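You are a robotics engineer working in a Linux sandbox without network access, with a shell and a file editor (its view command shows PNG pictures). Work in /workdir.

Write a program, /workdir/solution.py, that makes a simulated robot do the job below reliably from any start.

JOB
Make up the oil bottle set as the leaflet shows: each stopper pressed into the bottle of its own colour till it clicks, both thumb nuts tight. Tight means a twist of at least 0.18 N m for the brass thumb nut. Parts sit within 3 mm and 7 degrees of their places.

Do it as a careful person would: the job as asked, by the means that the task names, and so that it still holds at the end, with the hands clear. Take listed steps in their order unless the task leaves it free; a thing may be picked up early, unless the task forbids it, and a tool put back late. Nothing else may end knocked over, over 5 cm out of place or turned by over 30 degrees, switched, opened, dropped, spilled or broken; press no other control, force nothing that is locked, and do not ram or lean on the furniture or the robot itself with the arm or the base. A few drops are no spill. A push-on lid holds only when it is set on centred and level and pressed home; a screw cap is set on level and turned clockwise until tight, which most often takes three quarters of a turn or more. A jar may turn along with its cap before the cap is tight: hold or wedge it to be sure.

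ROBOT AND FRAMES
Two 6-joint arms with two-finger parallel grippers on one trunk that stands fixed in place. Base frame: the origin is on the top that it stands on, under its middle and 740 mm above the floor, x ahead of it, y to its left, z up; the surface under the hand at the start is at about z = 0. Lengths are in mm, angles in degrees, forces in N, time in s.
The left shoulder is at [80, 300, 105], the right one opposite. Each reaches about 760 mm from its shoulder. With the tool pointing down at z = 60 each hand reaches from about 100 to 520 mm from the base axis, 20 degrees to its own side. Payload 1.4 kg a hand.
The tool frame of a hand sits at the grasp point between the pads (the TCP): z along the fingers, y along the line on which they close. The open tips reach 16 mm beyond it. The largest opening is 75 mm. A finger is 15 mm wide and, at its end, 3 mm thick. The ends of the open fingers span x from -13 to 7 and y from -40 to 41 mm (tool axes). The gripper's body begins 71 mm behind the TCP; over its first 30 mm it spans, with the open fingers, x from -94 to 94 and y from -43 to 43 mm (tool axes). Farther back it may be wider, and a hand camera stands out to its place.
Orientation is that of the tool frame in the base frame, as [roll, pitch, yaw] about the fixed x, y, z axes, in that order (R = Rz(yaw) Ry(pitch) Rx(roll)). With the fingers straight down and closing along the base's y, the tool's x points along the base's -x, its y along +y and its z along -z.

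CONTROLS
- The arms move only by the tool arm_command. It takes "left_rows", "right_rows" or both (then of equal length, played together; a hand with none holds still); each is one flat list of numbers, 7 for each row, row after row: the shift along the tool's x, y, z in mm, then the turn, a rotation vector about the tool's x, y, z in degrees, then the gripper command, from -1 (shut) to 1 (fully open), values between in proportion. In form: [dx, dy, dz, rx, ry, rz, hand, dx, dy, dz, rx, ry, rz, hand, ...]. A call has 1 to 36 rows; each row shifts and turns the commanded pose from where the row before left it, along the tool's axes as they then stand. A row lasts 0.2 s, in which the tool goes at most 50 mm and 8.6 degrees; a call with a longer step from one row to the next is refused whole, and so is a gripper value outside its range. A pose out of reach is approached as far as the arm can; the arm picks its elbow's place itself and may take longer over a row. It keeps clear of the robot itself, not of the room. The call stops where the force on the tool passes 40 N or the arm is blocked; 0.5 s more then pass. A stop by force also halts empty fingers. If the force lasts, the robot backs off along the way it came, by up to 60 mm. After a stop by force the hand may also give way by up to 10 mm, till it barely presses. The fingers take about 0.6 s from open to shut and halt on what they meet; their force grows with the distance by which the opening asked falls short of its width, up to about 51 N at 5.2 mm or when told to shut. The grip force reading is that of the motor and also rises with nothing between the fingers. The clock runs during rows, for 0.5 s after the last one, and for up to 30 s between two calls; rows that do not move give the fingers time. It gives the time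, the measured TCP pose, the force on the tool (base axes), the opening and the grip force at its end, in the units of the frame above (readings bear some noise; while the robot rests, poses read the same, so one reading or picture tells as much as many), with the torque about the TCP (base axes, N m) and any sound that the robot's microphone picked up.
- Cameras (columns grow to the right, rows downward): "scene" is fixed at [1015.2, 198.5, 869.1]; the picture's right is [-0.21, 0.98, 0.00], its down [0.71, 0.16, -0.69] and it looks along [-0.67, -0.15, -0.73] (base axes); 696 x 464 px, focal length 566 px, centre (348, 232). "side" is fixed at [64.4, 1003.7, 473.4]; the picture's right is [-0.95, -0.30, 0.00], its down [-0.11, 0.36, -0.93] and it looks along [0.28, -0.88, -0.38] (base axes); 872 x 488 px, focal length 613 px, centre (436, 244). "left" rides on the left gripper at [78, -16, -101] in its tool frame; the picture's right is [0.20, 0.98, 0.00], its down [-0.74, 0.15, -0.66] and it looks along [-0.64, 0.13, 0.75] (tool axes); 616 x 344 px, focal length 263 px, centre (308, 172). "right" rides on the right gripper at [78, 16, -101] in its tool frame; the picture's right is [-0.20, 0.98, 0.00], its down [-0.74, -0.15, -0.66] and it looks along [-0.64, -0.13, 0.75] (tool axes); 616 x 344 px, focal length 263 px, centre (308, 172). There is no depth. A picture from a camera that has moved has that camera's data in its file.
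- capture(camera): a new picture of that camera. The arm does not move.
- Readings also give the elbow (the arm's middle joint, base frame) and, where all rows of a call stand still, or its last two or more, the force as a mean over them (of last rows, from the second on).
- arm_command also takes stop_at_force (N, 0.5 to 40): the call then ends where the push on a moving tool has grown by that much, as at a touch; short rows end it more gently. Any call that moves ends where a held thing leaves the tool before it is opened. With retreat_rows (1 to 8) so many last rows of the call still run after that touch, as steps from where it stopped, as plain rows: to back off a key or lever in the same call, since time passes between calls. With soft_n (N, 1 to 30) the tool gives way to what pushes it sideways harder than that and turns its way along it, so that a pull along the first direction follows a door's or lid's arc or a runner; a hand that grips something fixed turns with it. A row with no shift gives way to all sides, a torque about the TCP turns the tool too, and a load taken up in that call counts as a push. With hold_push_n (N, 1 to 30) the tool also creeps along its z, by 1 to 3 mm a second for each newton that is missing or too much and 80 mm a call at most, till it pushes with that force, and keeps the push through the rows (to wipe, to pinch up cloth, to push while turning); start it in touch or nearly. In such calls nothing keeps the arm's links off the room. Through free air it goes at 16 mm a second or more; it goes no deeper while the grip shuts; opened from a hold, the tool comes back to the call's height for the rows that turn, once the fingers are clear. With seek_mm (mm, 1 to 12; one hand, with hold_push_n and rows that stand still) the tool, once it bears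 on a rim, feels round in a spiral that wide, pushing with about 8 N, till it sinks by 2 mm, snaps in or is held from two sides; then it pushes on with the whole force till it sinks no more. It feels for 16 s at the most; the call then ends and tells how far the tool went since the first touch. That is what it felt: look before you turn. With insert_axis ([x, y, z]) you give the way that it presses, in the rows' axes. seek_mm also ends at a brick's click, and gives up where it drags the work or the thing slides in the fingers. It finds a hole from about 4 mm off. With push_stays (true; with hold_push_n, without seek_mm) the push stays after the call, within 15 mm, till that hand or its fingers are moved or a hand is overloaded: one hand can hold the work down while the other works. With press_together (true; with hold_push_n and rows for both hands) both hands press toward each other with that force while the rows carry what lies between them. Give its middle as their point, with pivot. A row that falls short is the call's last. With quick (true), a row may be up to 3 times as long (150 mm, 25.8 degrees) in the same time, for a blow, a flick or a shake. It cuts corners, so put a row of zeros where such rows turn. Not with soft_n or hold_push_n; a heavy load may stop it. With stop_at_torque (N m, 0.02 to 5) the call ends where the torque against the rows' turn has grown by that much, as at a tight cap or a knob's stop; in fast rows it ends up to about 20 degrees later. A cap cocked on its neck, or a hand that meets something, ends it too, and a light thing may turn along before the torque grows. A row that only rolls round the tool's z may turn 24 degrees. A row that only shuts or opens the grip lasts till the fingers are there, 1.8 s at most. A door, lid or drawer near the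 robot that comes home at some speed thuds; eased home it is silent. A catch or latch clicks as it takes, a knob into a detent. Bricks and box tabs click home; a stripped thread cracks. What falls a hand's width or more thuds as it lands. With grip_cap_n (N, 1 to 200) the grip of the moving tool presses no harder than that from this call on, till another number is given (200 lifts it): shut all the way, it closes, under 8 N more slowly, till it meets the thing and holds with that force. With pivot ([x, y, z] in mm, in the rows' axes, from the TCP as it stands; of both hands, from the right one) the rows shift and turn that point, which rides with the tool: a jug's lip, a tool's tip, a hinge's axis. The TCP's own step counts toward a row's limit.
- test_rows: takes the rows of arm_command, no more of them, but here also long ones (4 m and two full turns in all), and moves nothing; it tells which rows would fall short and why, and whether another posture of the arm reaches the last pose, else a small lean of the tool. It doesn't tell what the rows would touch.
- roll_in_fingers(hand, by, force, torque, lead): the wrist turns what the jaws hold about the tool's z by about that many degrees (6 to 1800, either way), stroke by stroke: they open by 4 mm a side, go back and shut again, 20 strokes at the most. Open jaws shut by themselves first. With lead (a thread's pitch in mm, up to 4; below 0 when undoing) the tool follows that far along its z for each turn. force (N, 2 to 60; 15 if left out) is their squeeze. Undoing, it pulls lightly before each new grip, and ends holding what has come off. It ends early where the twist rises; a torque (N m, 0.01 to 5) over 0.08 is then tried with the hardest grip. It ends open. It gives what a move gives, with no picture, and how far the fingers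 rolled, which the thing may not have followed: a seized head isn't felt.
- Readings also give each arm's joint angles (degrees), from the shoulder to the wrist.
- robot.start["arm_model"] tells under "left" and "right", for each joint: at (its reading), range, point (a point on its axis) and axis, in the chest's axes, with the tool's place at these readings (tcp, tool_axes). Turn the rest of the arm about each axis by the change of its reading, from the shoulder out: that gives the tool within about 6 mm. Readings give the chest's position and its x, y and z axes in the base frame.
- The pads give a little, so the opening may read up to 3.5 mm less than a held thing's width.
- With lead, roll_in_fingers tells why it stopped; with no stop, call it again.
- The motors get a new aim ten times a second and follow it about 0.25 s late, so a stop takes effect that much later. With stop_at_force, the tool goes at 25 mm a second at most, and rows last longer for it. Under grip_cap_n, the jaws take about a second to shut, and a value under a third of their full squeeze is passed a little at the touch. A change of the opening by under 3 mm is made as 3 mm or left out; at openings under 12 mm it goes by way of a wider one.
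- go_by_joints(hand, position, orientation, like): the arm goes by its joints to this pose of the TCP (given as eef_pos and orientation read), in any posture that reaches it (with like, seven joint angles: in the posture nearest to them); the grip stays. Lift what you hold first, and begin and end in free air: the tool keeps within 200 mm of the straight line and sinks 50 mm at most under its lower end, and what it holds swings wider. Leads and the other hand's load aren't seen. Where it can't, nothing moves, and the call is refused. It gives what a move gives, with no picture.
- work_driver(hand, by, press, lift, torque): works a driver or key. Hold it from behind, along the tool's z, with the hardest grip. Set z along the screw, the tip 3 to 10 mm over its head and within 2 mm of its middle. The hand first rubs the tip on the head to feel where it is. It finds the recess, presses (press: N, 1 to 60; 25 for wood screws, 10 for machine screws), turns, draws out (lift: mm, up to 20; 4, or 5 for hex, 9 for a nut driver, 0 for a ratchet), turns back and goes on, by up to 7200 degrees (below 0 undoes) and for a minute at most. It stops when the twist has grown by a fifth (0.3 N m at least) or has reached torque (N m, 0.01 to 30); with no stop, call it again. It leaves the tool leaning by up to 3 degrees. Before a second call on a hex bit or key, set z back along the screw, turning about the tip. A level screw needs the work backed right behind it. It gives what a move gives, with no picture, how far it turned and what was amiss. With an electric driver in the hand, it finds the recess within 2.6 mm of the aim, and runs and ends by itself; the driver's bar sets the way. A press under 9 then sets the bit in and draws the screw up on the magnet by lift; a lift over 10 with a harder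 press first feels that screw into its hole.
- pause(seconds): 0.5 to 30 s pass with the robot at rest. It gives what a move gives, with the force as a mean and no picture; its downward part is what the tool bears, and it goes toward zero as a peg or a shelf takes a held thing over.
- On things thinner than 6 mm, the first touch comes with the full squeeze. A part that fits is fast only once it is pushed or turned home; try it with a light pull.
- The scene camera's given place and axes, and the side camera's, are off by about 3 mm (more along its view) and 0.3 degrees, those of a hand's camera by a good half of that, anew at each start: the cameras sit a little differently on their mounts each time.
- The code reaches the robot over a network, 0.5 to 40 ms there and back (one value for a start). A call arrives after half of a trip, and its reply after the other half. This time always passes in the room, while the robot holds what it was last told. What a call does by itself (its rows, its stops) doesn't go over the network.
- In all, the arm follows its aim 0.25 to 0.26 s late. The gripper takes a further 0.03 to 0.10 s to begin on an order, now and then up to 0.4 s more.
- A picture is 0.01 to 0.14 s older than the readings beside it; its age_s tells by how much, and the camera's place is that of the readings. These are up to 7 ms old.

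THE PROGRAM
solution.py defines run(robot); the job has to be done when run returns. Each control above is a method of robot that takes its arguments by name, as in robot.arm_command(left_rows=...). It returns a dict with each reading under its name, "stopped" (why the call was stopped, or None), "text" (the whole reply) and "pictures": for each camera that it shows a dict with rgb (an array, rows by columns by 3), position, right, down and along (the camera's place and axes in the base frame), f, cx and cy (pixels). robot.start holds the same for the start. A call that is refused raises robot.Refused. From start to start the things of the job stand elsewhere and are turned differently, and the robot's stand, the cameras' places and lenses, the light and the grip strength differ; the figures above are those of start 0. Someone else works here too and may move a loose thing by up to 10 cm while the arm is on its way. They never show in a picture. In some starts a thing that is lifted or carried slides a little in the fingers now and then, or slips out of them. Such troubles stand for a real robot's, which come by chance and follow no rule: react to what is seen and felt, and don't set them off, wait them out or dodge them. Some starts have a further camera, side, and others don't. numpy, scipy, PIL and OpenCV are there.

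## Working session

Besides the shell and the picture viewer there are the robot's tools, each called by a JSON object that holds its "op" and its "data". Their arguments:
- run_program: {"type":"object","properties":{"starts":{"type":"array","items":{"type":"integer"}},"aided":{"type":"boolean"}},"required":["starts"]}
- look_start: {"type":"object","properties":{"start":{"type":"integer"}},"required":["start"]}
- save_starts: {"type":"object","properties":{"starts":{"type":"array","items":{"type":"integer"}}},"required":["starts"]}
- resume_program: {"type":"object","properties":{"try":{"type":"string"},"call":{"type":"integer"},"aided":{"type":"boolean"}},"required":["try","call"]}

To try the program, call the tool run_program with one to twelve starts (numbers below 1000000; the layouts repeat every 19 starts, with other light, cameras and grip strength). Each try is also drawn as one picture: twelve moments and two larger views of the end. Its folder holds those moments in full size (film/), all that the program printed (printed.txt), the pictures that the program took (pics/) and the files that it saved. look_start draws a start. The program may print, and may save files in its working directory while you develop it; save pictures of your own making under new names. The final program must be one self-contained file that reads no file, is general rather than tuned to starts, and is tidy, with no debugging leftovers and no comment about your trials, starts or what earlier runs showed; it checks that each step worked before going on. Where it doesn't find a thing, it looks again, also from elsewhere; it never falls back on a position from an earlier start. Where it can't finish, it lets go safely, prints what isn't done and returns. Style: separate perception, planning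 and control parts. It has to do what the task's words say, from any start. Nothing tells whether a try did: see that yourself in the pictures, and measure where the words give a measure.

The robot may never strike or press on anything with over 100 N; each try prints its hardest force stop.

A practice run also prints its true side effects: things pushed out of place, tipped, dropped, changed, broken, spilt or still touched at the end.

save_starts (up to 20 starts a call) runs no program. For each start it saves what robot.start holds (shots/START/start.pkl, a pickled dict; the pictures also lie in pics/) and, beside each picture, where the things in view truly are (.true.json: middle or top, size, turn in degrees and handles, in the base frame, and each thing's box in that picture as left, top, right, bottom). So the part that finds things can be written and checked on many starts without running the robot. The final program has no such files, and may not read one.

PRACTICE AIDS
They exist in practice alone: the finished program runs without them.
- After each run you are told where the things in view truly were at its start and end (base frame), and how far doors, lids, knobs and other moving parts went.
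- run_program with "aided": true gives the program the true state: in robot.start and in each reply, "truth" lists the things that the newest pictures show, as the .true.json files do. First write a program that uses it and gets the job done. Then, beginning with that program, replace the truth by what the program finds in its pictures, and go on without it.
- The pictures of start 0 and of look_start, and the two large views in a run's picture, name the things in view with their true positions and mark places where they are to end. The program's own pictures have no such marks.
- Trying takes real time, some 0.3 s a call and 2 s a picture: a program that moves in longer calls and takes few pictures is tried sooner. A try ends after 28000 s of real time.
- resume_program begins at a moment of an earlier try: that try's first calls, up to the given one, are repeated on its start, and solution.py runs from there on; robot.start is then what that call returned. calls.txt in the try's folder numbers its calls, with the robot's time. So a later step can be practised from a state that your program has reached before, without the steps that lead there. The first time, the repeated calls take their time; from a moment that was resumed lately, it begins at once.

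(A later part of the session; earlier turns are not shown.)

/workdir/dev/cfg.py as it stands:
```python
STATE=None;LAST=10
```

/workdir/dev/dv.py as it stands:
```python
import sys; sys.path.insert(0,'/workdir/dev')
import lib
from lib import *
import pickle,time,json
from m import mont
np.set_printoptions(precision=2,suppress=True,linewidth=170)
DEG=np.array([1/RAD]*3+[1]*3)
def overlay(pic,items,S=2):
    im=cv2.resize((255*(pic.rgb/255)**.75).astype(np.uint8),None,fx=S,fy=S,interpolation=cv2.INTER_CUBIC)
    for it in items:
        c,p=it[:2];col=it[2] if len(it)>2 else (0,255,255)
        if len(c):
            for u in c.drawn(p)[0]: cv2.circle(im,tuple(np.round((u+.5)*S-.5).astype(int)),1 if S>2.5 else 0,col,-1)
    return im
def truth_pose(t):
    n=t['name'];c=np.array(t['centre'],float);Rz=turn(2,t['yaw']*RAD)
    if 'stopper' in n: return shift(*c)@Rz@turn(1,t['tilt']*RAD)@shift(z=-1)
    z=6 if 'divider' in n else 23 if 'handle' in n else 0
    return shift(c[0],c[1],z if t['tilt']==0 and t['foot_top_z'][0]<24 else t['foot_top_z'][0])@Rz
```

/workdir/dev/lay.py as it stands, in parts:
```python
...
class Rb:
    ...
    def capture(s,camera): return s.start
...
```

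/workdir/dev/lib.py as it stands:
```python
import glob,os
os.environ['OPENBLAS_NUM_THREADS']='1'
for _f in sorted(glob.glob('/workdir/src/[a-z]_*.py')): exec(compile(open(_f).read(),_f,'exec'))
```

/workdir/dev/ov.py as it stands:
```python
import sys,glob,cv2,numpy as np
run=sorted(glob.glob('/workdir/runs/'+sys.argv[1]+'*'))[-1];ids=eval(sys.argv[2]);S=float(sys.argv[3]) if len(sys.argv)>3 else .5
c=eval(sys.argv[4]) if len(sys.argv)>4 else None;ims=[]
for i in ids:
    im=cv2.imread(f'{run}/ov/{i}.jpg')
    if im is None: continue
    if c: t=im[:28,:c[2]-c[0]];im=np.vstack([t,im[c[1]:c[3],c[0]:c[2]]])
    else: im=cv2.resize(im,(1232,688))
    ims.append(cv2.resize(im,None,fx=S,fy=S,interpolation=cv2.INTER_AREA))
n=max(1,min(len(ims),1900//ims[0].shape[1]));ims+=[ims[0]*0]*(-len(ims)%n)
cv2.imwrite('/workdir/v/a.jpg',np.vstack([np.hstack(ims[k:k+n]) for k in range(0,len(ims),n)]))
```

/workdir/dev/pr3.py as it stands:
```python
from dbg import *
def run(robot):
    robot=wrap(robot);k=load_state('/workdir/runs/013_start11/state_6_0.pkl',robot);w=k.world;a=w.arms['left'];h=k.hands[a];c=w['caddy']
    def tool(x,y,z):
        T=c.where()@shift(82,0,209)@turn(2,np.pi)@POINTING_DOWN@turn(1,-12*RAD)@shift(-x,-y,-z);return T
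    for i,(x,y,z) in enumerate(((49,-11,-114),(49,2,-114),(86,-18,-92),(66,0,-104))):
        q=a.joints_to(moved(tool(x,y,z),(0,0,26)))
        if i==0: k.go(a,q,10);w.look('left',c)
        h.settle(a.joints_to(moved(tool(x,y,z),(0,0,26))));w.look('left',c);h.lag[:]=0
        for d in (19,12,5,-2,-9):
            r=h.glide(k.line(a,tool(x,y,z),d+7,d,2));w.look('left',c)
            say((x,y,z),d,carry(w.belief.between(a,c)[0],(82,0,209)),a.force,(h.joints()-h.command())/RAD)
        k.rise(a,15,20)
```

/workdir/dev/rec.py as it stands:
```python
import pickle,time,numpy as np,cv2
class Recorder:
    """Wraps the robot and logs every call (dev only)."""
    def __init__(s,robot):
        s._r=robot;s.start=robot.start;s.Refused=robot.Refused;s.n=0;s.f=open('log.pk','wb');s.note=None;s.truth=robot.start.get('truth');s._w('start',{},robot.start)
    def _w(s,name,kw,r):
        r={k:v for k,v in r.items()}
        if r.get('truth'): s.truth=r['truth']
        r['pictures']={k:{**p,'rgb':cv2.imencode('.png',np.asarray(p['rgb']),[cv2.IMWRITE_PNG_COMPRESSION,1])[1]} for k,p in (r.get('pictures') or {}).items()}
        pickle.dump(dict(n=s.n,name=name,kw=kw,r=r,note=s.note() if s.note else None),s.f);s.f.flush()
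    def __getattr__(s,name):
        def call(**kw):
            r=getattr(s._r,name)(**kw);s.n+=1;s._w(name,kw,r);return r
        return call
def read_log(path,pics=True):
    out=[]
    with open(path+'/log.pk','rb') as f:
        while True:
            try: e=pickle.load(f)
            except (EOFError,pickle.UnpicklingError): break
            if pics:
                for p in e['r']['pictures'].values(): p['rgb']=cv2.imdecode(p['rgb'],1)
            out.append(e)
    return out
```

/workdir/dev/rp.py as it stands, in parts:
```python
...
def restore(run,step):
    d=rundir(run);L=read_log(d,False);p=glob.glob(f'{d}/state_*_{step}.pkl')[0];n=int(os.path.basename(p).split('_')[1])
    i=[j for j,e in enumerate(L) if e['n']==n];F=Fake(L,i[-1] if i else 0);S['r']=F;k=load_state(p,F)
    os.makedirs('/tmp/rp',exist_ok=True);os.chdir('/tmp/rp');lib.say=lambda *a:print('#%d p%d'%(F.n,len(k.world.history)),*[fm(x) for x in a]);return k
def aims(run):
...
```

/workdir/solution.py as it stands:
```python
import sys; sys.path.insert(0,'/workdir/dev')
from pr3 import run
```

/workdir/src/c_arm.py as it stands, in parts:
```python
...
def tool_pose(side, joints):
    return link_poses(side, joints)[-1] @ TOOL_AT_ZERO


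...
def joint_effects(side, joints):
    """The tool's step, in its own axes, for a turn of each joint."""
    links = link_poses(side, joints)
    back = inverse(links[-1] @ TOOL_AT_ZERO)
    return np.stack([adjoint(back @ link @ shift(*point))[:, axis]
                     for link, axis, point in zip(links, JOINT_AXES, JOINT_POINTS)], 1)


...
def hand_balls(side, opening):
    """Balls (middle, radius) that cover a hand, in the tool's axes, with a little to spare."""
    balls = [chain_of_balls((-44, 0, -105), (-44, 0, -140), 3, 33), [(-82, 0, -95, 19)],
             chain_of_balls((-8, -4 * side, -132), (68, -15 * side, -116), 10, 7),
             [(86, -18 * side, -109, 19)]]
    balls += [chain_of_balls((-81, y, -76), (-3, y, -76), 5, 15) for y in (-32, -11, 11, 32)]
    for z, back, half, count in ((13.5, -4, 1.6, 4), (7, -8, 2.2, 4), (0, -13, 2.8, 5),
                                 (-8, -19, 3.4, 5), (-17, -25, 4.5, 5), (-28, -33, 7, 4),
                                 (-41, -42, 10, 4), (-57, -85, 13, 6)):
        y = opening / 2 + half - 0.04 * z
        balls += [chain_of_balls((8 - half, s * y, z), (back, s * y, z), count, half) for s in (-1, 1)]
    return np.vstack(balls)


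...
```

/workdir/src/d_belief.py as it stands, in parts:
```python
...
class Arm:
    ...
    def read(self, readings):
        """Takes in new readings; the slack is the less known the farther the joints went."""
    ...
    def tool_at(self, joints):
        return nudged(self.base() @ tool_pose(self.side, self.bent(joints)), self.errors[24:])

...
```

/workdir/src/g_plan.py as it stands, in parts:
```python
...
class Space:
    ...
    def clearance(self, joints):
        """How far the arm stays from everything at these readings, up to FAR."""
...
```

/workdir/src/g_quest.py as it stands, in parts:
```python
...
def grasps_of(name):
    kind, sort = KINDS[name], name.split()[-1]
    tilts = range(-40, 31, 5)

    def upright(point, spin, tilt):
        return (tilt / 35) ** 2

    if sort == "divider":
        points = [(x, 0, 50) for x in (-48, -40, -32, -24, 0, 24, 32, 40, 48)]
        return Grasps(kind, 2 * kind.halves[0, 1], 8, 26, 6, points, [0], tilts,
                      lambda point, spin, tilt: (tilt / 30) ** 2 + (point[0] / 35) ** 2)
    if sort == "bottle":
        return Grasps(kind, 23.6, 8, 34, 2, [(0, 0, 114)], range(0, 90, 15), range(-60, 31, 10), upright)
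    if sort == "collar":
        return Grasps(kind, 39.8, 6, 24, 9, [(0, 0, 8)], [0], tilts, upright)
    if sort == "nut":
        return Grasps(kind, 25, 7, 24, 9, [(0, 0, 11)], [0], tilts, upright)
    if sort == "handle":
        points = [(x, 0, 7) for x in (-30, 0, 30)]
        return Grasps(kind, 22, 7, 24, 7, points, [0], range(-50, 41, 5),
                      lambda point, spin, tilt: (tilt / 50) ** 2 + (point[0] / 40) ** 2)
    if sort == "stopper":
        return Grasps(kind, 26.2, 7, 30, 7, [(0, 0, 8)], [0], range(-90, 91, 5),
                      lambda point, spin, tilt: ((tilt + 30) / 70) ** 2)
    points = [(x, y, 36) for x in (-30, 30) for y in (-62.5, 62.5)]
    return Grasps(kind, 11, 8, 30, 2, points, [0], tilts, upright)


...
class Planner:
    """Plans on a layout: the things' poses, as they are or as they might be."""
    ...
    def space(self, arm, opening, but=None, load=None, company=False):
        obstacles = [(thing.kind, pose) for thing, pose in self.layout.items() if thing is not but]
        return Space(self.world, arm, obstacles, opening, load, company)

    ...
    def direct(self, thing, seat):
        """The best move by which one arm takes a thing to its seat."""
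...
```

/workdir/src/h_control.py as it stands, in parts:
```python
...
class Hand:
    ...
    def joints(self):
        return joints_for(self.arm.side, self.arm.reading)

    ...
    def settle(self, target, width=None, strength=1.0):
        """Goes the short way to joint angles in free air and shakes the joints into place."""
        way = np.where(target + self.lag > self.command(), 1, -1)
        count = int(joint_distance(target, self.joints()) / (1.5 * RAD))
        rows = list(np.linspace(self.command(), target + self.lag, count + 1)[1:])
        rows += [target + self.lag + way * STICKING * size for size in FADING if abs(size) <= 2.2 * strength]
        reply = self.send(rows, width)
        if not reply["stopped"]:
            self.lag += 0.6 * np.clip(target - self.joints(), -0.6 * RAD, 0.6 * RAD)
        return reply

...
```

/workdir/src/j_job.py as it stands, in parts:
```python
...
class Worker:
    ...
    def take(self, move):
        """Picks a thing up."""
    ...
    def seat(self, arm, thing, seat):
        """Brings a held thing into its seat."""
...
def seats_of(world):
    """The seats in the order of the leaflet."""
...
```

View /workdir/v/a.jpg

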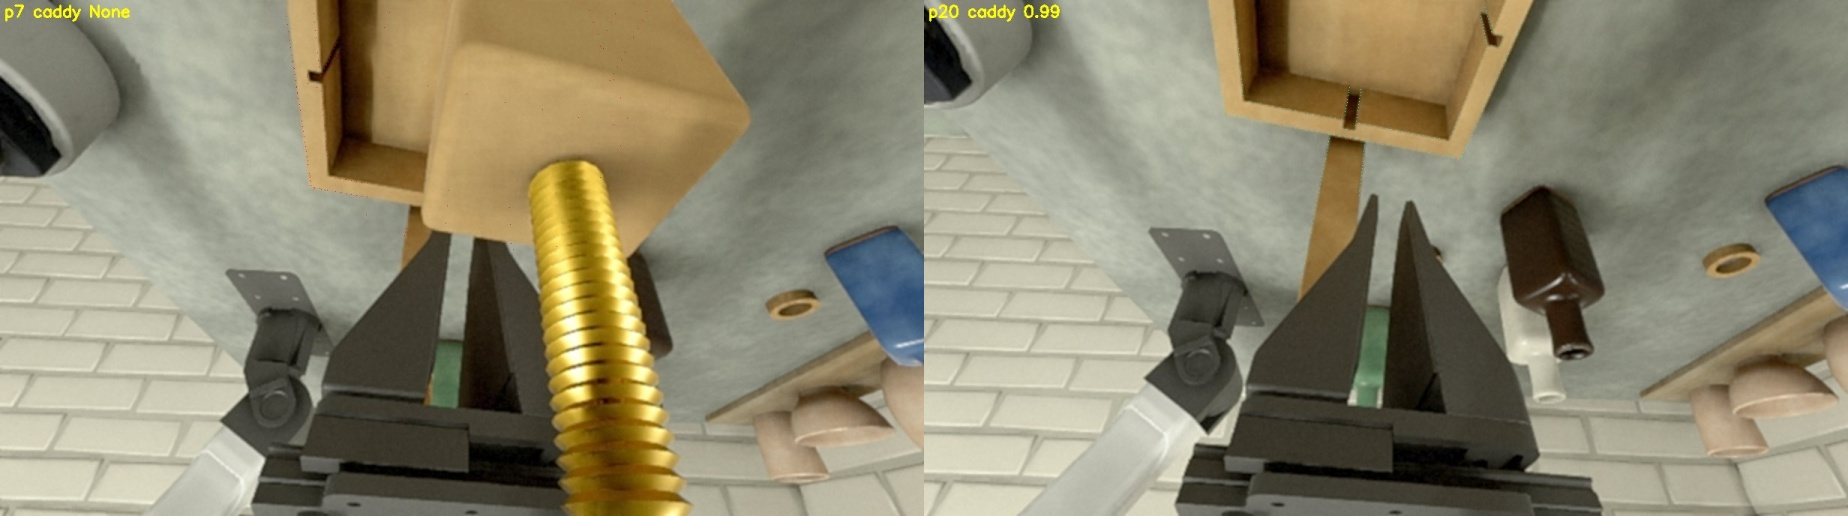

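```bash
cd /workdir && cat > /tmp/t.py <<'E'
import sys;sys.path.insert(0,'/workdir/dev')
from rp import *
import rp
X=[];Y=[]
L0=read_log('runs/013_start11',False)[:7]
def rl(d,p): 
    L=read_log(d,p);return L0+L[1:] if '015' in d else L
rp.read_log=rl
for run in ('013','015'):
  for n,h,Q,q,F,M,r in aims(run):
    R=tool_pose(SIDES[h],q)[:3,:3];E=joint_effects(SIDES[h],q);X.append(E.T@np.r_[R.T@M,R.T@F/1000]);Y.append(q-Q[-1])
X=np.array(X);Y=np.array(Y)
for j in range(6):
    c=np.polyfit(Y[:,j],X[:,j],1);print(j,c,np.corrcoef(X[:,j],Y[:,j])[0,1].round(2),X[:,j].std().round(2))
E
python3 /tmp/t.py
```

```text
0 [-4.87  0.  ] -0.07 0.19
1 [76.85 -0.01] 0.91 0.73
2 [53.35  0.04] 0.65 0.61
3 [9.74 0.01] 0.13 0.28
4 [13.39 -0.01] 0.57 0.14
5 [ 1.2 -0. ] 0.08 0.05
```

```bash
cd /workdir && python3 - <<'E'
p='src/c_arm.py';s=open(p).read()
s=s.replace('''(68, -15 * side, -116), 10, 7),
             [(86, -18 * side, -109, 19)]]''','''(68, -15 * side, -116), 14, 5.5),
             [(82, -17 * side, -105, 26)]]''')
open(p,'w').write(s)
p='src/h_control.py';s=open(p).read()
s=s.replace("self.lag += 0.6 * np.clip(target - self.joints(), -0.6 * RAD, 0.6 * RAD)","self.lag += 0.3 * np.clip(target - self.joints(), -0.4 * RAD, 0.4 * RAD)")
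open(p,'w').write(s)
p='src/g_quest.py';s=open(p).read()
s=s.replace("for x in (-48, -40, -32, -24, 0, 24, 32, 40, 48)]","for x in (-48, -44, -40, -36, -20, 20, 36, 40, 44, 48)]")
open(p,'w').write(s)
E
sed -i 's/pr3/pr2/' solution.py; echo "STATE='/workdir/runs/013_start11/state_6_0.pkl';LAST=10" > dev/cfg.py
```

```text
(no output)
```

{"op": "resume_program", "data": {"try": "013_start11", "call": 6}}

```text
start 11: the program ran to its end; ended at 192 s after 105 calls; force stops 0; side effects: os thin is still touched; picture: runs/016_start11/film.png
truly, at the start (base frame, mm): oak caddy middle [239.0, 10.0, 105.0], turned 80.0 degrees; pale divider middle [279.0, 232.0, 34.0], turned -76.0 degrees; dark divider middle [325.0, 244.0, 34.0], turned -76.0 degrees; oak handle middle [491.0, 310.0, 29.0], turned -85.0 degrees; green oil bottle middle [237.0, -351.0, 64.0], turned -1.0 degrees; cork drip collar middle [320.0, -333.0, 6.0], turned 170.0 degrees; black oil bottle middle [376.0, -156.0, 64.0], turned 148.0 degrees; cork drip collar middle [575.0, -209.0, 6.0], turned 136.0 degrees; white oil bottle middle [394.0, -250.0, 64.0], turned -87.0 degrees; cork drip collar middle [505.0, -426.0, 6.0], turned 26.0 degrees; blue oil bottle middle [577.0, -126.0, 64.0], turned 54.0 degrees; cork drip collar middle [286.0, -227.0, 6.0], turned 158.0 degrees; brass thumb nut middle [401.0, 487.0, 8.0], turned 8.0 degrees; brass thumb nut middle [175.0, 269.0, 8.0], turned -36.0 degrees; green stopper middle [191.0, 154.0, 13.0], turned 103.0 degrees; black stopper middle [452.0, 133.0, 14.0], turned 147.0 degrees
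truly, at the end (base frame, mm): oak caddy middle [215.0, -38.0, 105.0], turned 90.0 degrees; pale divider middle [214.0, -37.0, 38.0], turned -90.0 degrees; dark divider middle [215.0, 12.0, 74.0], turned -10.0 degrees; oak handle middle [491.0, 310.0, 29.0], turned -85.0 degrees; green oil bottle middle [237.0, -351.0, 64.0], turned -1.0 degrees; cork drip collar middle [320.0, -333.0, 6.0], turned 170.0 degrees; black oil bottle middle [376.0, -156.0, 64.0], turned 148.0 degrees; cork drip collar middle [575.0, -209.0, 6.0], turned 136.0 degrees; white oil bottle middle [394.0, -250.0, 64.0], turned -87.0 degrees; cork drip collar middle [505.0, -426.0, 6.0], turned 26.0 degrees; blue oil bottle middle [577.0, -126.0, 64.0], turned 54.0 degrees; cork drip collar middle [286.0, -227.0, 6.0], turned 158.0 degrees; brass thumb nut middle [401.0, 487.0, 8.0], turned 8.0 degrees; brass thumb nut middle [175.0, 269.0, 8.0], turned -36.0 degrees; green stopper middle [191.0, 154.0, 13.0], turned 103.0 degrees; black stopper middle [452.0, 133.0, 14.0], turned 147.0 degrees
```

```bash
cd /workdir && cat $(ls -d runs/* | tail -1)/say.txt
```

```text
0 #6 p4 ['collar']
0 #6 p4 == 0 pale divider left 8.1 [0.0 0.0 0.0 -37.0 0.0 56.0]
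10 #17 p8 gripped pale divider opening 5.1 off [0.2 0.0 0.1 0.8 1.4 -0.1]
22 #23 p11    miss [-0.2 0.1 -0.1 -0.5 -0.9 25.7]
24 #25 p12    miss [-0.1 0.1 0.0 -0.5 -0.0 24.7]
27 #27 p13    miss [0.1 -0.1 0.0 1.1 -0.1 14.1]
27 #27 p13   gate 22 height 14.1 force [-0.3 -0.8 0.1]
29 #29 p14    miss [0.0 -0.1 -0.1 0.3 -0.1 -2.7]
29 #29 p14   down -2.7 force [0.6 -0.3 0.5]
32 #32 p15 released pale divider None [0.0 0.0 0.0 0.0 0.0 0.0]
32 #32 p15 == 1 dark divider left 1.7 [0.0 -10.0 0.0 34.0 0.0 55.7]
42 #41 p19 gripped dark divider opening 3.1 off [-0.2 0.2 0.2 -1.1 -0.8 -0.5]
61 #48 p22    miss [0.1 0.4 -0.1 5.0 -0.4 60.0]
65 #50 p23    miss [-0.1 1.0 0.2 3.7 -0.7 62.7]
68 #52 p24    miss [-0.1 0.3 0.1 2.4 -1.4 61.2]
73 #54 p25    miss [-1.0 2.5 0.1 3.4 -1.1 56.2]
73 #54 p25   gate 56 height 56.2 force [1.9 -1.0 2.5]
78 #57 p26    miss [-0.3 0.8 0.1 3.0 -1.0 61.4]
82 #59 p27    miss [-0.4 -0.0 0.0 2.6 -1.3 64.0]
85 #61 p28    miss [-0.3 0.2 0.1 2.5 -1.2 65.1]
90 #63 p29    miss [-0.7 4.3 -0.4 6.7 -1.7 60.3]
90 #63 p29   gate 56 height 60.3 force [2.1 1.2 2.4]
94 #65 p30    miss [0.0 4.6 0.3 2.4 -1.7 69.3]
99 #67 p31    miss [-0.6 -1.5 0.3 6.6 -1.7 64.9]
102 #69 p32    miss [-0.6 -1.7 0.3 6.7 -1.7 64.5]
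107 #71 p33    miss [-2.2 -2.7 -0.2 8.4 -5.0 65.1]
107 #71 p33   gate 56 height 65.1 force [1.3 0.1 11.4]
111 #74 p34    miss [-0.3 -1.3 -0.0 5.5 -2.0 63.7]
115 #76 p35    miss [-0.4 -1.3 -0.0 5.4 -2.1 63.6]
118 #78 p36    miss [-0.5 -1.3 -0.1 5.3 -2.4 63.5]
122 #80 p37    miss [-1.7 -2.1 -0.1 7.2 -4.6 61.5]
122 #80 p37   gate 56 height 61.5 force [2.0 1.3 8.8]
126 #82 p38    miss [-0.2 -0.7 0.0 -0.3 0.8 62.4]
129 #84 p39    miss [0.0 -0.3 -0.2 -0.4 0.5 62.6]
134 #86 p40    miss [-1.0 -1.1 -0.2 -0.6 -0.3 61.6]
134 #86 p40   gate 56 height 61.6 force [-0.3 2.7 9.8]
137 #88 p41    miss [-0.2 -0.2 -0.1 -2.0 0.5 62.7]
140 #90 p42    miss [-0.1 0.0 -0.1 -1.9 0.2 63.0]
144 #92 p43    miss [-0.1 0.1 -0.1 -1.8 0.2 62.8]
148 #94 p44    miss [-0.1 1.9 -0.3 -2.4 0.2 65.1]
148 #94 p44   gate 56 height 65.0 force [-1.5 2.7 11.1]
153 #97 p45    miss [-0.3 0.4 0.1 -2.1 0.9 64.8]
156 #99 p46    miss [-0.3 0.3 -0.1 -2.2 0.5 64.6]
160 #101 p47    miss [-0.2 0.3 -0.2 -2.0 0.7 64.6]
164 #103 p48    miss [-0.6 -4.0 -1.0 6.5 -1.5 60.3]
164 #103 p48   gate 56 height 60.3 force [0.0 3.1 14.3]
168 #105 p49    miss [-0.1 -1.5 0.2 6.1 -0.2 61.5]
171 #107 p50    miss [-1.9 -3.1 -1.1 7.5 -2.4 57.7]
175 #109 p51    miss [-0.4 1.2 0.8 2.7 -3.4 59.9]
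179 #111 p52    miss [-1.0 -2.2 -0.3 2.3 -3.6 59.8]
179 #111 p52   gate 56 height 59.8 force [-0.5 1.1 10.4]
179 #111 p52 SETBACK the dark divider doesn't go in
```

```bash
cd /workdir && python3 dev/ov.py 016 "[20,21,22,25,33,41]" .5; cat > /tmp/t.py <<'E'
import sys;sys.path.insert(0,'/workdir/dev')
from rp import *
import rp
L0=read_log('runs/013_start11',False)[:7]
rp.read_log=lambda d,p:L0+read_log(d,p)[1:]
for n,h,Q,q,F,M,r in aims('016'):
    if 40<n<56: print(n,len(Q),'cmd',(Q[-1]/RAD).round(1),'err',(q-Q[-1])/RAD,F,r['left_opening'])
E
python3 /tmp/t.py
```

```text
41 4 cmd [-18.8   7.   20.9 -31.2 -10.2 -53.7] err [ 0.06 -0.07  0.12 -0.08  0.02  0.01] [ 0.  -0.1  0.6] 3.1
42 10 cmd [-18.7   5.4  13.1 -22.1 -10.2 -53.8] err [-0.1   0.03 -0.08  0.09  0.05 -0.01] [-0.6  0.1 -0.4] 3.1
44 36 cmd [-50.2   1.5 -16.1 -11.6   4.1  42.7] err [-0.21 -0.31  0.29  0.12  0.38  0.03] [ 0.5 -1.1  2. ] 2.7
45 7 cmd [-50.2  20.9 -16.1 -11.6   4.1  42.7] err [-0.09 -1.52 -0.5   0.52  0.05  0.14] [ 0.1 -1.   5. ] 2.7
47 20 cmd [-45.5  30.2 -23.6  -2.5  -8.2  37.7] err [ 0.03  0.19  0.   -0.53  0.44  0.01] [ 1.1 -1.   0.7] 2.7
49 11 cmd [-45.9  28.6 -21.2  -4.1  -7.8  38.1] err [ 0.08 -0.05 -0.06 -0.71  0.59  0.08] [-1.   0.6 -1.4] 2.7
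51 12 cmd [-46.5  26.5 -18.2  -6.7  -6.7  38.6] err [-0.04 -0.14  0.29 -1.05  0.63  0.22] [-0.7  1.2 -0.2] 2.7
53 14 cmd [-46.8  25.3 -13.2 -11.4  -6.2  38.9] err [ 0.42 -0.28 -0.98 -0.03  0.36 -0.04] [ 1.9 -1.   2.5] 2.7
55 4 cmd [-47.9  22.7 -12.5 -12.   -3.8  40. ] err [ 0.32  0.37 -0.29 -0.55  0.15 -0.19] [ 0.7 -0.8  0.2] 2.7
```

View /workdir/v/a.jpg

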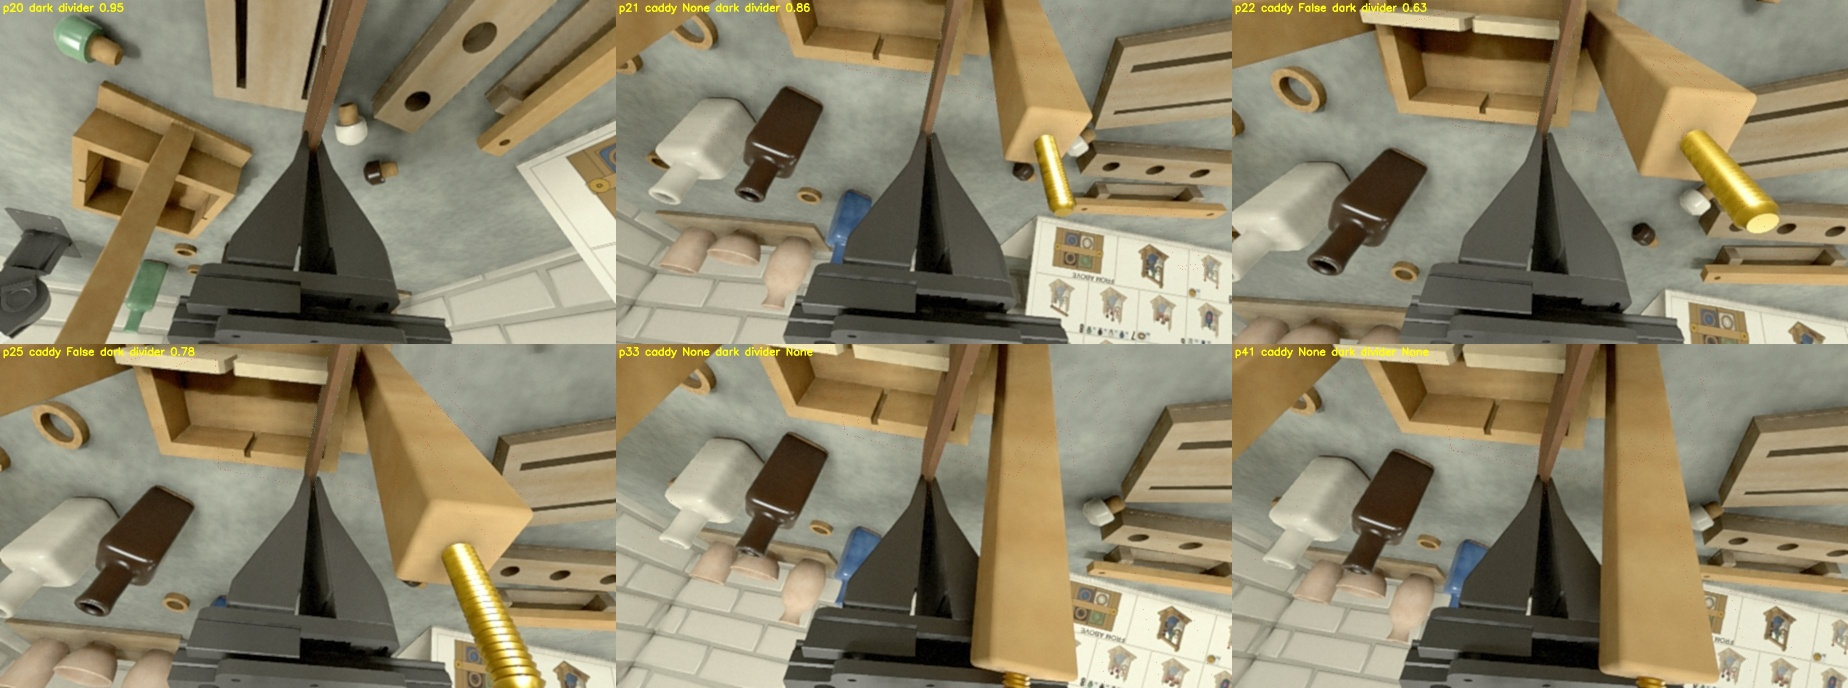

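```bash
cd /workdir && cat > /tmp/t.py <<'E'
import sys;sys.path.insert(0,'/workdir/dev')
from rp import *
import rp
L0=read_log('runs/013_start11',False)[:7];rl=read_log
rp.read_log=lambda d,p:L0+rl(d,p)[1:]
A={a[0]:a for a in aims('016')};rp.read_log=rl
k=restore('016',1);w=k.world;seat=seats_of(w)[1];m=Planner(w).direct(w[seat.name],seat);k.take(m);t=m.thing
sp=Planner(w).space(m.arm,3,t,(t.kind,t.pose),True);Q=np.vstack([A[44][2],A[45][2]])
print(sp.clearance(Q).round());print(m.arm.tool_at(Q)[::3,:3,3].round().tolist());print(A[44][6]['text'][-300:])
E
python3 /tmp/t.py; ls runs/016*/ runs/016*/film; sed -n 40,47p runs/016*/calls.txt
```

```text
#41 p19 gripped dark divider opening 3.1 off [-0.2 0.2 0.2 -1.1 -0.8 -0.5]
[32. 44. 45. 45. 45. 45. 45. 45. 45. 45. 45. 45. 45. 45. 45. 45. 45. 45. 45. 45. 45. 40. 31. 26. 27. 34. 43. 45. 45. 45. 45. 45. 45. 45. 45. 45. 45. 45. 45. 38. 28. 24.
 24.]
[[332.0, 212.0, 108.0], [336.0, 210.0, 163.0], [325.0, 213.0, 234.0], [313.0, 217.0, 269.0], [310.0, 210.0, 270.0], [300.0, 191.0, 274.0], [285.0, 163.0, 281.0], [267.0, 130.0, 289.0], [249.0, 98.0, 300.0], [235.0, 72.0, 310.0], [226.0, 59.0, 316.0], [233.0, 49.0, 300.0], [255.0, 23.0, 235.0], [268.0, 8.0, 164.0], [270.0, 6.0, 145.0]]
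ht_opening: 75.1
right_grip_force: 0.1
right_joint angles: [-9.5, -28.1, 0.0, 100.0, 85.8, 50.3, 90.2]
right_elbow: [-43.0, -282.8, 338.0]
left joints allow a turn about the tool's z of: [170.0, -70.0]
chest position: [-0.0, 0.0, 105.0]
chest axes: [[1.0, 0.0, 0.0], [0.0, 1.0, 0.0], [0.0, 0.0, 1.0]]
runs/016_start11/:
calls.txt
film
film.png
log.pk
ov
pics
printed.txt
say.txt
solution.py
state_32_1.pkl
state_6_0.pkl

runs/016_start11/film:
00_17s.png
01_31s.png
02_46s.png
03_58s.png
04_74s.png
05_89s.png
06_109s.png
07_122s.png
08_136s.png
09_154s.png
10_173s.png
11_192s.png
40 76.6 s capture
41 78.2 s arm_command
42 80.7 s arm_command
43 80.7 s capture
44 88.8 s arm_command
45 90.7 s arm_command
46 90.8 s capture
47 95.5 s arm_command
```

```bash
cd /workdir && python3 -c "
import cv2,numpy as np
a=[cv2.imread('runs/016_start11/film/'+f) for f in ('04_74s.png','05_89s.png')];print(a[0].shape);cv2.imwrite('v/a.jpg',cv2.resize(np.hstack(a),None,fx=1300/2/a[0].shape[1],fy=1300/2/a[0].shape[1]))"
```

```text
(400, 640, 3)
```

View /workdir/v/a.jpg

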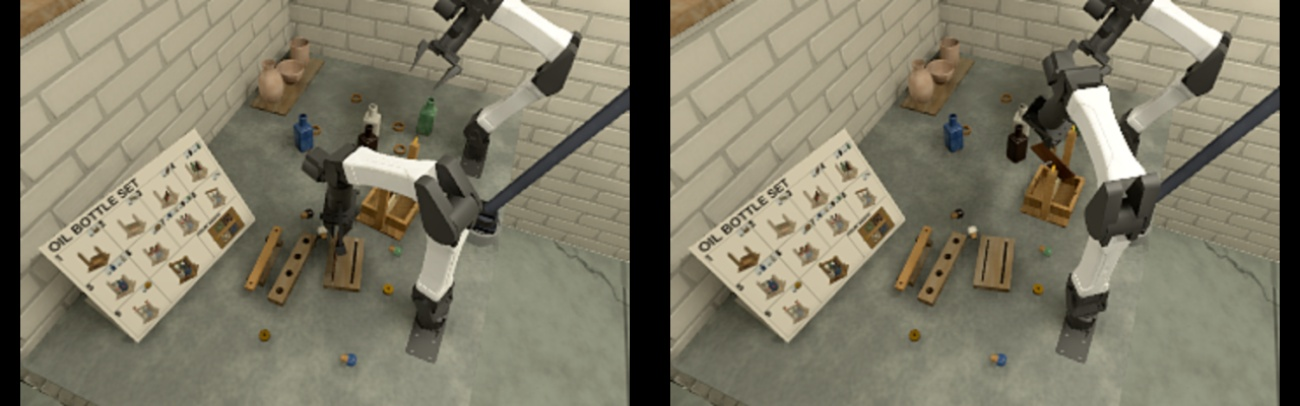

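```bash
cd /workdir && cat > dev/pr3.py <<'E'
from dbg import *
from rec import read_log
def run(robot):
    L=read_log('/workdir/runs/016_start11',False);rows=[e for e in L if e['n']==44][0]['kw']['left_rows']
    for i in [(0,15)]+[(j,j+3) for j in range(15,36,3)]:
        r=robot.arm_command(left_rows=rows[7*i[0]:7*i[1]]);T=robot.capture(camera='side')['truth']
        print(i,r['left_eef_pos'],r['left_force'],[(t['centre'],t['yaw'],t['foot_top_z']) for t in T if t['name'] in('oak caddy','dark divider')])
E
sed -i 's/pr2/pr3/' solution.py
```

```text
(no output)
```

{"op": "resume_program", "data": {"try": "016_start11", "call": 43, "aided": true}}

```text
start 11: the program ran to its end; ended at 92 s after 16 calls; force stops 0; side effects: os thin is still touched; picture: runs/017_start11/film.png
truly, at the start (base frame, mm): oak caddy middle [239.0, 10.0, 105.0], turned 80.0 degrees; pale divider middle [279.0, 232.0, 34.0], turned -76.0 degrees; dark divider middle [325.0, 244.0, 34.0], turned -76.0 degrees; oak handle middle [491.0, 310.0, 29.0], turned -85.0 degrees; green oil bottle middle [237.0, -351.0, 64.0], turned -1.0 degrees; cork drip collar middle [320.0, -333.0, 6.0], turned 170.0 degrees; black oil bottle middle [376.0, -156.0, 64.0], turned 148.0 degrees; cork drip collar middle [575.0, -209.0, 6.0], turned 136.0 degrees; white oil bottle middle [394.0, -250.0, 64.0], turned -87.0 degrees; cork drip collar middle [505.0, -426.0, 6.0], turned 26.0 degrees; blue oil bottle middle [577.0, -126.0, 64.0], turned 54.0 degrees; cork drip collar middle [286.0, -227.0, 6.0], turned 158.0 degrees; brass thumb nut middle [401.0, 487.0, 8.0], turned 8.0 degrees; brass thumb nut middle [175.0, 269.0, 8.0], turned -36.0 degrees; green stopper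 middle [191.0, 154.0, 13.0], turned 103.0 degrees; black stopper middle [452.0, 133.0, 14.0], turned 147.0 degrees
truly, at the end (base frame, mm): oak caddy middle [239.0, 10.0, 105.0], turned 80.0 degrees; pale divider middle [239.0, 9.0, 38.0], turned -100.0 degrees; dark divider middle [221.0, 27.0, 224.0], turned -8.0 degrees; oak handle middle [491.0, 310.0, 29.0], turned -85.0 degrees; green oil bottle middle [237.0, -351.0, 64.0], turned -1.0 degrees; cork drip collar middle [320.0, -333.0, 6.0], turned 170.0 degrees; black oil bottle middle [376.0, -156.0, 64.0], turned 148.0 degrees; cork drip collar middle [575.0, -209.0, 6.0], turned 136.0 degrees; white oil bottle middle [394.0, -250.0, 64.0], turned -87.0 degrees; cork drip collar middle [505.0, -426.0, 6.0], turned 26.0 degrees; blue oil bottle middle [577.0, -126.0, 64.0], turned 54.0 degrees; cork drip collar middle [286.0, -227.0, 6.0], turned 158.0 degrees; brass thumb nut middle [401.0, 487.0, 8.0], turned 8.0 degrees; brass thumb nut middle [175.0, 269.0, 8.0], turned -36.0 degrees; green stopper middle [191.0, 154.0, 13.0], turned 103.0 degrees; black stopper middle [452.0, 133.0, 14.0], turned 147.0 degrees
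(0, 15) [306.8, 201.6, 263.9] [0.8, -0.2, 0.8] [([239.0, 10.0, 105.0], 80.0, [0.0, 209.0]), ([302.0, 227.0, 236.0], -69.0, [195.0, 276.0])]
(15, 18) [293.9, 176.3, 269.3] [0.6, 1.0, -1.1] [([239.0, 10.0, 105.0], 80.0, [0.0, 209.0]), ([282.0, 196.0, 238.0], -58.0, [195.0, 282.0])]
(18, 21) [277.3, 146.2, 279.2] [0.9, -0.5, 2.3] [([239.0, 10.0, 105.0], 80.0, [0.0, 209.0]), ([259.0, 157.0, 246.0], -44.0, [198.0, 294.0])]
(21, 24) [260.4, 113.6, 290.2] [1.9, -2.6, 2.8] [([239.0, 10.0, 105.0], 80.0, [0.0, 209.0]), ([236.0, 114.0, 256.0], -29.0, [206.0, 306.0])]
(24, 27) [244.9, 85.1, 298.1] [1.6, 0.2, 0.4] [([239.0, 10.0, 105.0], 80.0, [0.0, 209.0]), ([217.0, 77.0, 265.0], -16.0, [215.0, 314.0])]
(27, 30) [235.5, 68.4, 307.3] [-0.9, 1.5, -1.9] [([239.0, 10.0, 105.0], 80.0, [0.0, 209.0]), ([206.0, 54.0, 275.0], -8.0, [226.0, 324.0])]
(30, 33) [235.2, 62.6, 307.3] [0.5, -0.8, 2.7] [([239.0, 10.0, 105.0], 80.0, [0.0, 209.0]), ([205.0, 47.0, 275.0], -6.0, [227.0, 324.0])]
(33, 36) [255.2, 39.2, 255.9] [0.9, -0.7, 1.4] [([239.0, 10.0, 105.0], 80.0, [0.0, 209.0]), ([221.0, 27.0, 224.0], -8.0, [181.0, 267.0])]
```

```bash
cd /workdir && cat > dev/pr3.py <<'E'
from dbg import *
from rec import read_log
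def run(robot):
    L=read_log('/workdir/runs/016_start11',False);rows=[e for e in L if e['n']==44][0]['kw']['left_rows']
    rows[2]-=30
    for i in [(0,36)]:
        r=robot.arm_command(left_rows=rows[7*i[0]:7*i[1]]);T=robot.capture(camera='side')['truth']
        print(i,r['left_eef_pos'],r['left_force'],r['text'][-1500:].replace('\n','|'))
E
```

```text
(no output)
```

{"op": "resume_program", "data": {"try": "016_start11", "call": 43, "aided": true}}

```text
start 11: the program ran to its end; ended at 83 s after 2 calls; force stops 0; side effects: os thin is still touched; picture: runs/018_start11/film.png
truly, at the start (base frame, mm): oak caddy middle [239.0, 10.0, 105.0], turned 80.0 degrees; pale divider middle [279.0, 232.0, 34.0], turned -76.0 degrees; dark divider middle [325.0, 244.0, 34.0], turned -76.0 degrees; oak handle middle [491.0, 310.0, 29.0], turned -85.0 degrees; green oil bottle middle [237.0, -351.0, 64.0], turned -1.0 degrees; cork drip collar middle [320.0, -333.0, 6.0], turned 170.0 degrees; black oil bottle middle [376.0, -156.0, 64.0], turned 148.0 degrees; cork drip collar middle [575.0, -209.0, 6.0], turned 136.0 degrees; white oil bottle middle [394.0, -250.0, 64.0], turned -87.0 degrees; cork drip collar middle [505.0, -426.0, 6.0], turned 26.0 degrees; blue oil bottle middle [577.0, -126.0, 64.0], turned 54.0 degrees; cork drip collar middle [286.0, -227.0, 6.0], turned 158.0 degrees; brass thumb nut middle [401.0, 487.0, 8.0], turned 8.0 degrees; brass thumb nut middle [175.0, 269.0, 8.0], turned -36.0 degrees; green stopper middle [191.0, 154.0, 13.0], turned 103.0 degrees; black stopper middle [452.0, 133.0, 14.0], turned 147.0 degrees
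truly, at the end (base frame, mm): oak caddy middle [239.0, 10.0, 105.0], turned 80.0 degrees; pale divider middle [239.0, 9.0, 38.0], turned -100.0 degrees; dark divider middle [329.0, 247.0, 217.0], turned -77.0 degrees; oak handle middle [491.0, 310.0, 29.0], turned -85.0 degrees; green oil bottle middle [237.0, -351.0, 64.0], turned -1.0 degrees; cork drip collar middle [320.0, -333.0, 6.0], turned 170.0 degrees; black oil bottle middle [376.0, -156.0, 64.0], turned 148.0 degrees; cork drip collar middle [575.0, -209.0, 6.0], turned 136.0 degrees; white oil bottle middle [394.0, -250.0, 64.0], turned -87.0 degrees; cork drip collar middle [505.0, -426.0, 6.0], turned 26.0 degrees; blue oil bottle middle [577.0, -126.0, 64.0], turned 54.0 degrees; cork drip collar middle [286.0, -227.0, 6.0], turned 158.0 degrees; brass thumb nut middle [401.0, 487.0, 8.0], turned 8.0 degrees; brass thumb nut middle [175.0, 269.0, 8.0], turned -36.0 degrees; green stopper middle [191.0, 154.0, 13.0], turned 103.0 degrees; black stopper middle [452.0, 133.0, 14.0], turned 147.0 degrees
(0, 36) [331.5, 220.0, 243.0] [3.4, -1.8, 2.8] clock: 82.7|left_eef_pos: [331.5, 220.0, 243.0]|left_orientation: [172.7, 17.7, 104.9]|left_force: [3.4, -1.8, 2.8]|left_wrist_torque: [0.01, 0.02, 0.08]|left_opening: 3.1|left_grip_force: 60.2|left_joint angles: [17.4, -0.8, 0.0, 77.2, 87.7, 79.3, -55.1]|left_elbow: [75.9, 295.1, 369.0]|left hand out of reach, approached as far as the arm can: row 7 (row 7: joint 4 at its end (1 is at the shoulder); short by 12.0 mm and 1.0 degrees)|right_eef_pos: [256.6, -190.9, 310.4]|right_orientation: [152.0, -36.3, 97.7]|right_force: [0.5, -0.3, 0.1]|right_wrist_torque: [-0.02, 0.0, 0.0]|right_opening: 75.1|right_grip_force: 0.0|right_joint angles: [-9.5, -28.1, 0.0,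 100.0, 85.8, 50.3, 90.2]|right_elbow: [-43.0, -282.8, 338.0]|left joints allow a turn about the tool's z of: [60.0, -10.0]|chest position: [-0.0, 0.0, 105.0]|chest axes: [[1.0, 0.0, 0.0], [0.0, 1.0, 0.0], [0.0, 0.0, 1.0]]
```

```bash
cd /workdir && cat > dev/pr3.py <<'E'
from dbg import *
from rec import read_log
def run(robot):
    L=read_log('/workdir/runs/016_start11',False);rows=sum([e['kw']['left_rows'] for e in L if e['n'] in(44,45)],[])
    for i in [(0,16),(16,30),(30,34),(34,36),(36,38),(38,39),(39,43)]:
        r=robot.arm_command(left_rows=rows[7*i[0]:7*i[1]]);T=robot.capture(camera='side')['truth']
        print(i,r['clock'],r['left_eef_pos'],r['left_force'],[(t['centre'],t['yaw']) for t in T if t['name'] in('oak caddy',)])
E
```

```text
(no output)
```

{"op": "resume_program", "data": {"try": "016_start11", "call": 43, "aided": true}}

```text
start 11: the program ran to its end; ended at 94 s after 14 calls; force stops 0; side effects: os thin is still touched; picture: runs/019_start11/film.png
truly, at the start (base frame, mm): oak caddy middle [239.0, 10.0, 105.0], turned 80.0 degrees; pale divider middle [279.0, 232.0, 34.0], turned -76.0 degrees; dark divider middle [325.0, 244.0, 34.0], turned -76.0 degrees; oak handle middle [491.0, 310.0, 29.0], turned -85.0 degrees; green oil bottle middle [237.0, -351.0, 64.0], turned -1.0 degrees; cork drip collar middle [320.0, -333.0, 6.0], turned 170.0 degrees; black oil bottle middle [376.0, -156.0, 64.0], turned 148.0 degrees; cork drip collar middle [575.0, -209.0, 6.0], turned 136.0 degrees; white oil bottle middle [394.0, -250.0, 64.0], turned -87.0 degrees; cork drip collar middle [505.0, -426.0, 6.0], turned 26.0 degrees; blue oil bottle middle [577.0, -126.0, 64.0], turned 54.0 degrees; cork drip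 collar middle [286.0, -227.0, 6.0], turned 158.0 degrees; brass thumb nut middle [401.0, 487.0, 8.0], turned 8.0 degrees; brass thumb nut middle [175.0, 269.0, 8.0], turned -36.0 degrees; green stopper middle [191.0, 154.0, 13.0], turned 103.0 degrees; black stopper middle [452.0, 133.0, 14.0], turned 147.0 degrees
truly, at the end (base frame, mm): oak caddy middle [239.0, 10.0, 105.0], turned 80.0 degrees; pale divider middle [239.0, 9.0, 38.0], turned -100.0 degrees; dark divider middle [236.0, 8.0, 120.0], turned -10.0 degrees; oak handle middle [491.0, 310.0, 29.0], turned -85.0 degrees; green oil bottle middle [237.0, -351.0, 64.0], turned -1.0 degrees; cork drip collar middle [320.0, -333.0, 6.0], turned 170.0 degrees; black oil bottle middle [376.0, -156.0, 64.0], turned 148.0 degrees; cork drip collar middle [575.0, -209.0, 6.0], turned 136.0 degrees; white oil bottle middle [394.0, -250.0, 64.0], turned -87.0 degrees; cork drip collar middle [505.0, -426.0, 6.0], turned 26.0 degrees; blue oil bottle middle [577.0, -126.0, 64.0], turned 54.0 degrees; cork drip collar middle [286.0, -227.0, 6.0], turned 158.0 degrees; brass thumb nut middle [401.0, 487.0, 8.0], turned 8.0 degrees; brass thumb nut middle [175.0, 269.0, 8.0], turned -36.0 degrees; green stopper middle [191.0, 154.0, 13.0], turned 103.0 degrees; black stopper middle [452.0, 133.0, 14.0], turned 147.0 degrees
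(0, 16) 84.6 [303.6, 193.9, 265.9] [-0.9, 1.1, -3.8] [([239.0, 10.0, 105.0], 80.0)]
(16, 30) 88.0 [235.5, 68.5, 306.5] [0.2, 1.0, -1.3] [([239.0, 10.0, 105.0], 80.0)]
(30, 34) 89.4 [239.5, 57.0, 296.5] [-0.3, 0.8, -1.8] [([239.0, 10.0, 105.0], 80.0)]
(34, 36) 90.3 [253.6, 38.8, 257.8] [0.1, -0.8, 1.6] [([239.0, 10.0, 105.0], 80.0)]
(36, 38) 91.4 [265.8, 23.3, 207.8] [-2.1, 1.9, -3.8] [([239.0, 10.0, 105.0], 80.0)]
(38, 39) 92.1 [270.1, 18.2, 184.6] [-2.7, 1.8, -1.4] [([239.0, 10.0, 105.0], 80.0)]
(39, 43) 93.5 [275.7, 12.8, 148.6] [-0.1, -0.5, 1.9] [([239.0, 10.0, 105.0], 80.0)]
```

```bash
cd /workdir && sed -i 's/for i in \[(0,16).*\]:/for i in [(0,36)]:/' dev/pr3.py && python3 - <<'E'
import sys;sys.path.insert(0,'/workdir/dev')
from rec import read_log
L=read_log('/workdir/runs/016_start11',False)
for e in L:
    if e['n'] in (44,45): print([l for l in e['r']['text'].split('\n') if not l.startswith(('left_','right_','chest'))])
E
```

```text
['clock: 88.8', "left joints allow a turn about the tool's z of: [170.0, -70.0]"]
['clock: 90.7', "left joints allow a turn about the tool's z of: [170.0, -70.0]"]
```

{"op": "resume_program", "data": {"try": "016_start11", "call": 43, "aided": true}}

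```text
start 11: the program ran to its end; ended at 88 s after 2 calls; force stops 0; side effects: os thin is still touched; picture: runs/020_start11/film.png
truly, at the start (base frame, mm): oak caddy middle [239.0, 10.0, 105.0], turned 80.0 degrees; pale divider middle [279.0, 232.0, 34.0], turned -76.0 degrees; dark divider middle [325.0, 244.0, 34.0], turned -76.0 degrees; oak handle middle [491.0, 310.0, 29.0], turned -85.0 degrees; green oil bottle middle [237.0, -351.0, 64.0], turned -1.0 degrees; cork drip collar middle [320.0, -333.0, 6.0], turned 170.0 degrees; black oil bottle middle [376.0, -156.0, 64.0], turned 148.0 degrees; cork drip collar middle [575.0, -209.0, 6.0], turned 136.0 degrees; white oil bottle middle [394.0, -250.0, 64.0], turned -87.0 degrees; cork drip collar middle [505.0, -426.0, 6.0], turned 26.0 degrees; blue oil bottle middle [577.0, -126.0, 64.0], turned 54.0 degrees; cork drip collar middle [286.0, -227.0, 6.0], turned 158.0 degrees; brass thumb nut middle [401.0, 487.0, 8.0], turned 8.0 degrees; brass thumb nut middle [175.0, 269.0, 8.0], turned -36.0 degrees; green stopper middle [191.0, 154.0, 13.0], turned 103.0 degrees; black stopper middle [452.0, 133.0, 14.0], turned 147.0 degrees
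truly, at the end (base frame, mm): oak caddy middle [239.0, 10.0, 105.0], turned 80.0 degrees; pale divider middle [239.0, 9.0, 38.0], turned -100.0 degrees; dark divider middle [220.0, 26.0, 226.0], turned -9.0 degrees; oak handle middle [491.0, 310.0, 29.0], turned -85.0 degrees; green oil bottle middle [237.0, -351.0, 64.0], turned -1.0 degrees; cork drip collar middle [320.0, -333.0, 6.0], turned 170.0 degrees; black oil bottle middle [376.0, -156.0, 64.0], turned 148.0 degrees; cork drip collar middle [575.0, -209.0, 6.0], turned 136.0 degrees; white oil bottle middle [394.0, -250.0, 64.0], turned -87.0 degrees; cork drip collar middle [505.0, -426.0, 6.0], turned 26.0 degrees; blue oil bottle middle [577.0, -126.0, 64.0], turned 54.0 degrees; cork drip collar middle [286.0, -227.0, 6.0], turned 158.0 degrees; brass thumb nut middle [401.0, 487.0, 8.0], turned 8.0 degrees; brass thumb nut middle [175.0, 269.0, 8.0], turned -36.0 degrees; green stopper middle [191.0, 154.0, 13.0], turned 103.0 degrees; black stopper middle [452.0, 133.0, 14.0], turned 147.0 degrees
(0, 36) 88.5 [254.3, 38.5, 257.2] [0.6, -0.9, 1.0] [([239.0, 10.0, 105.0], 80.0)]
```

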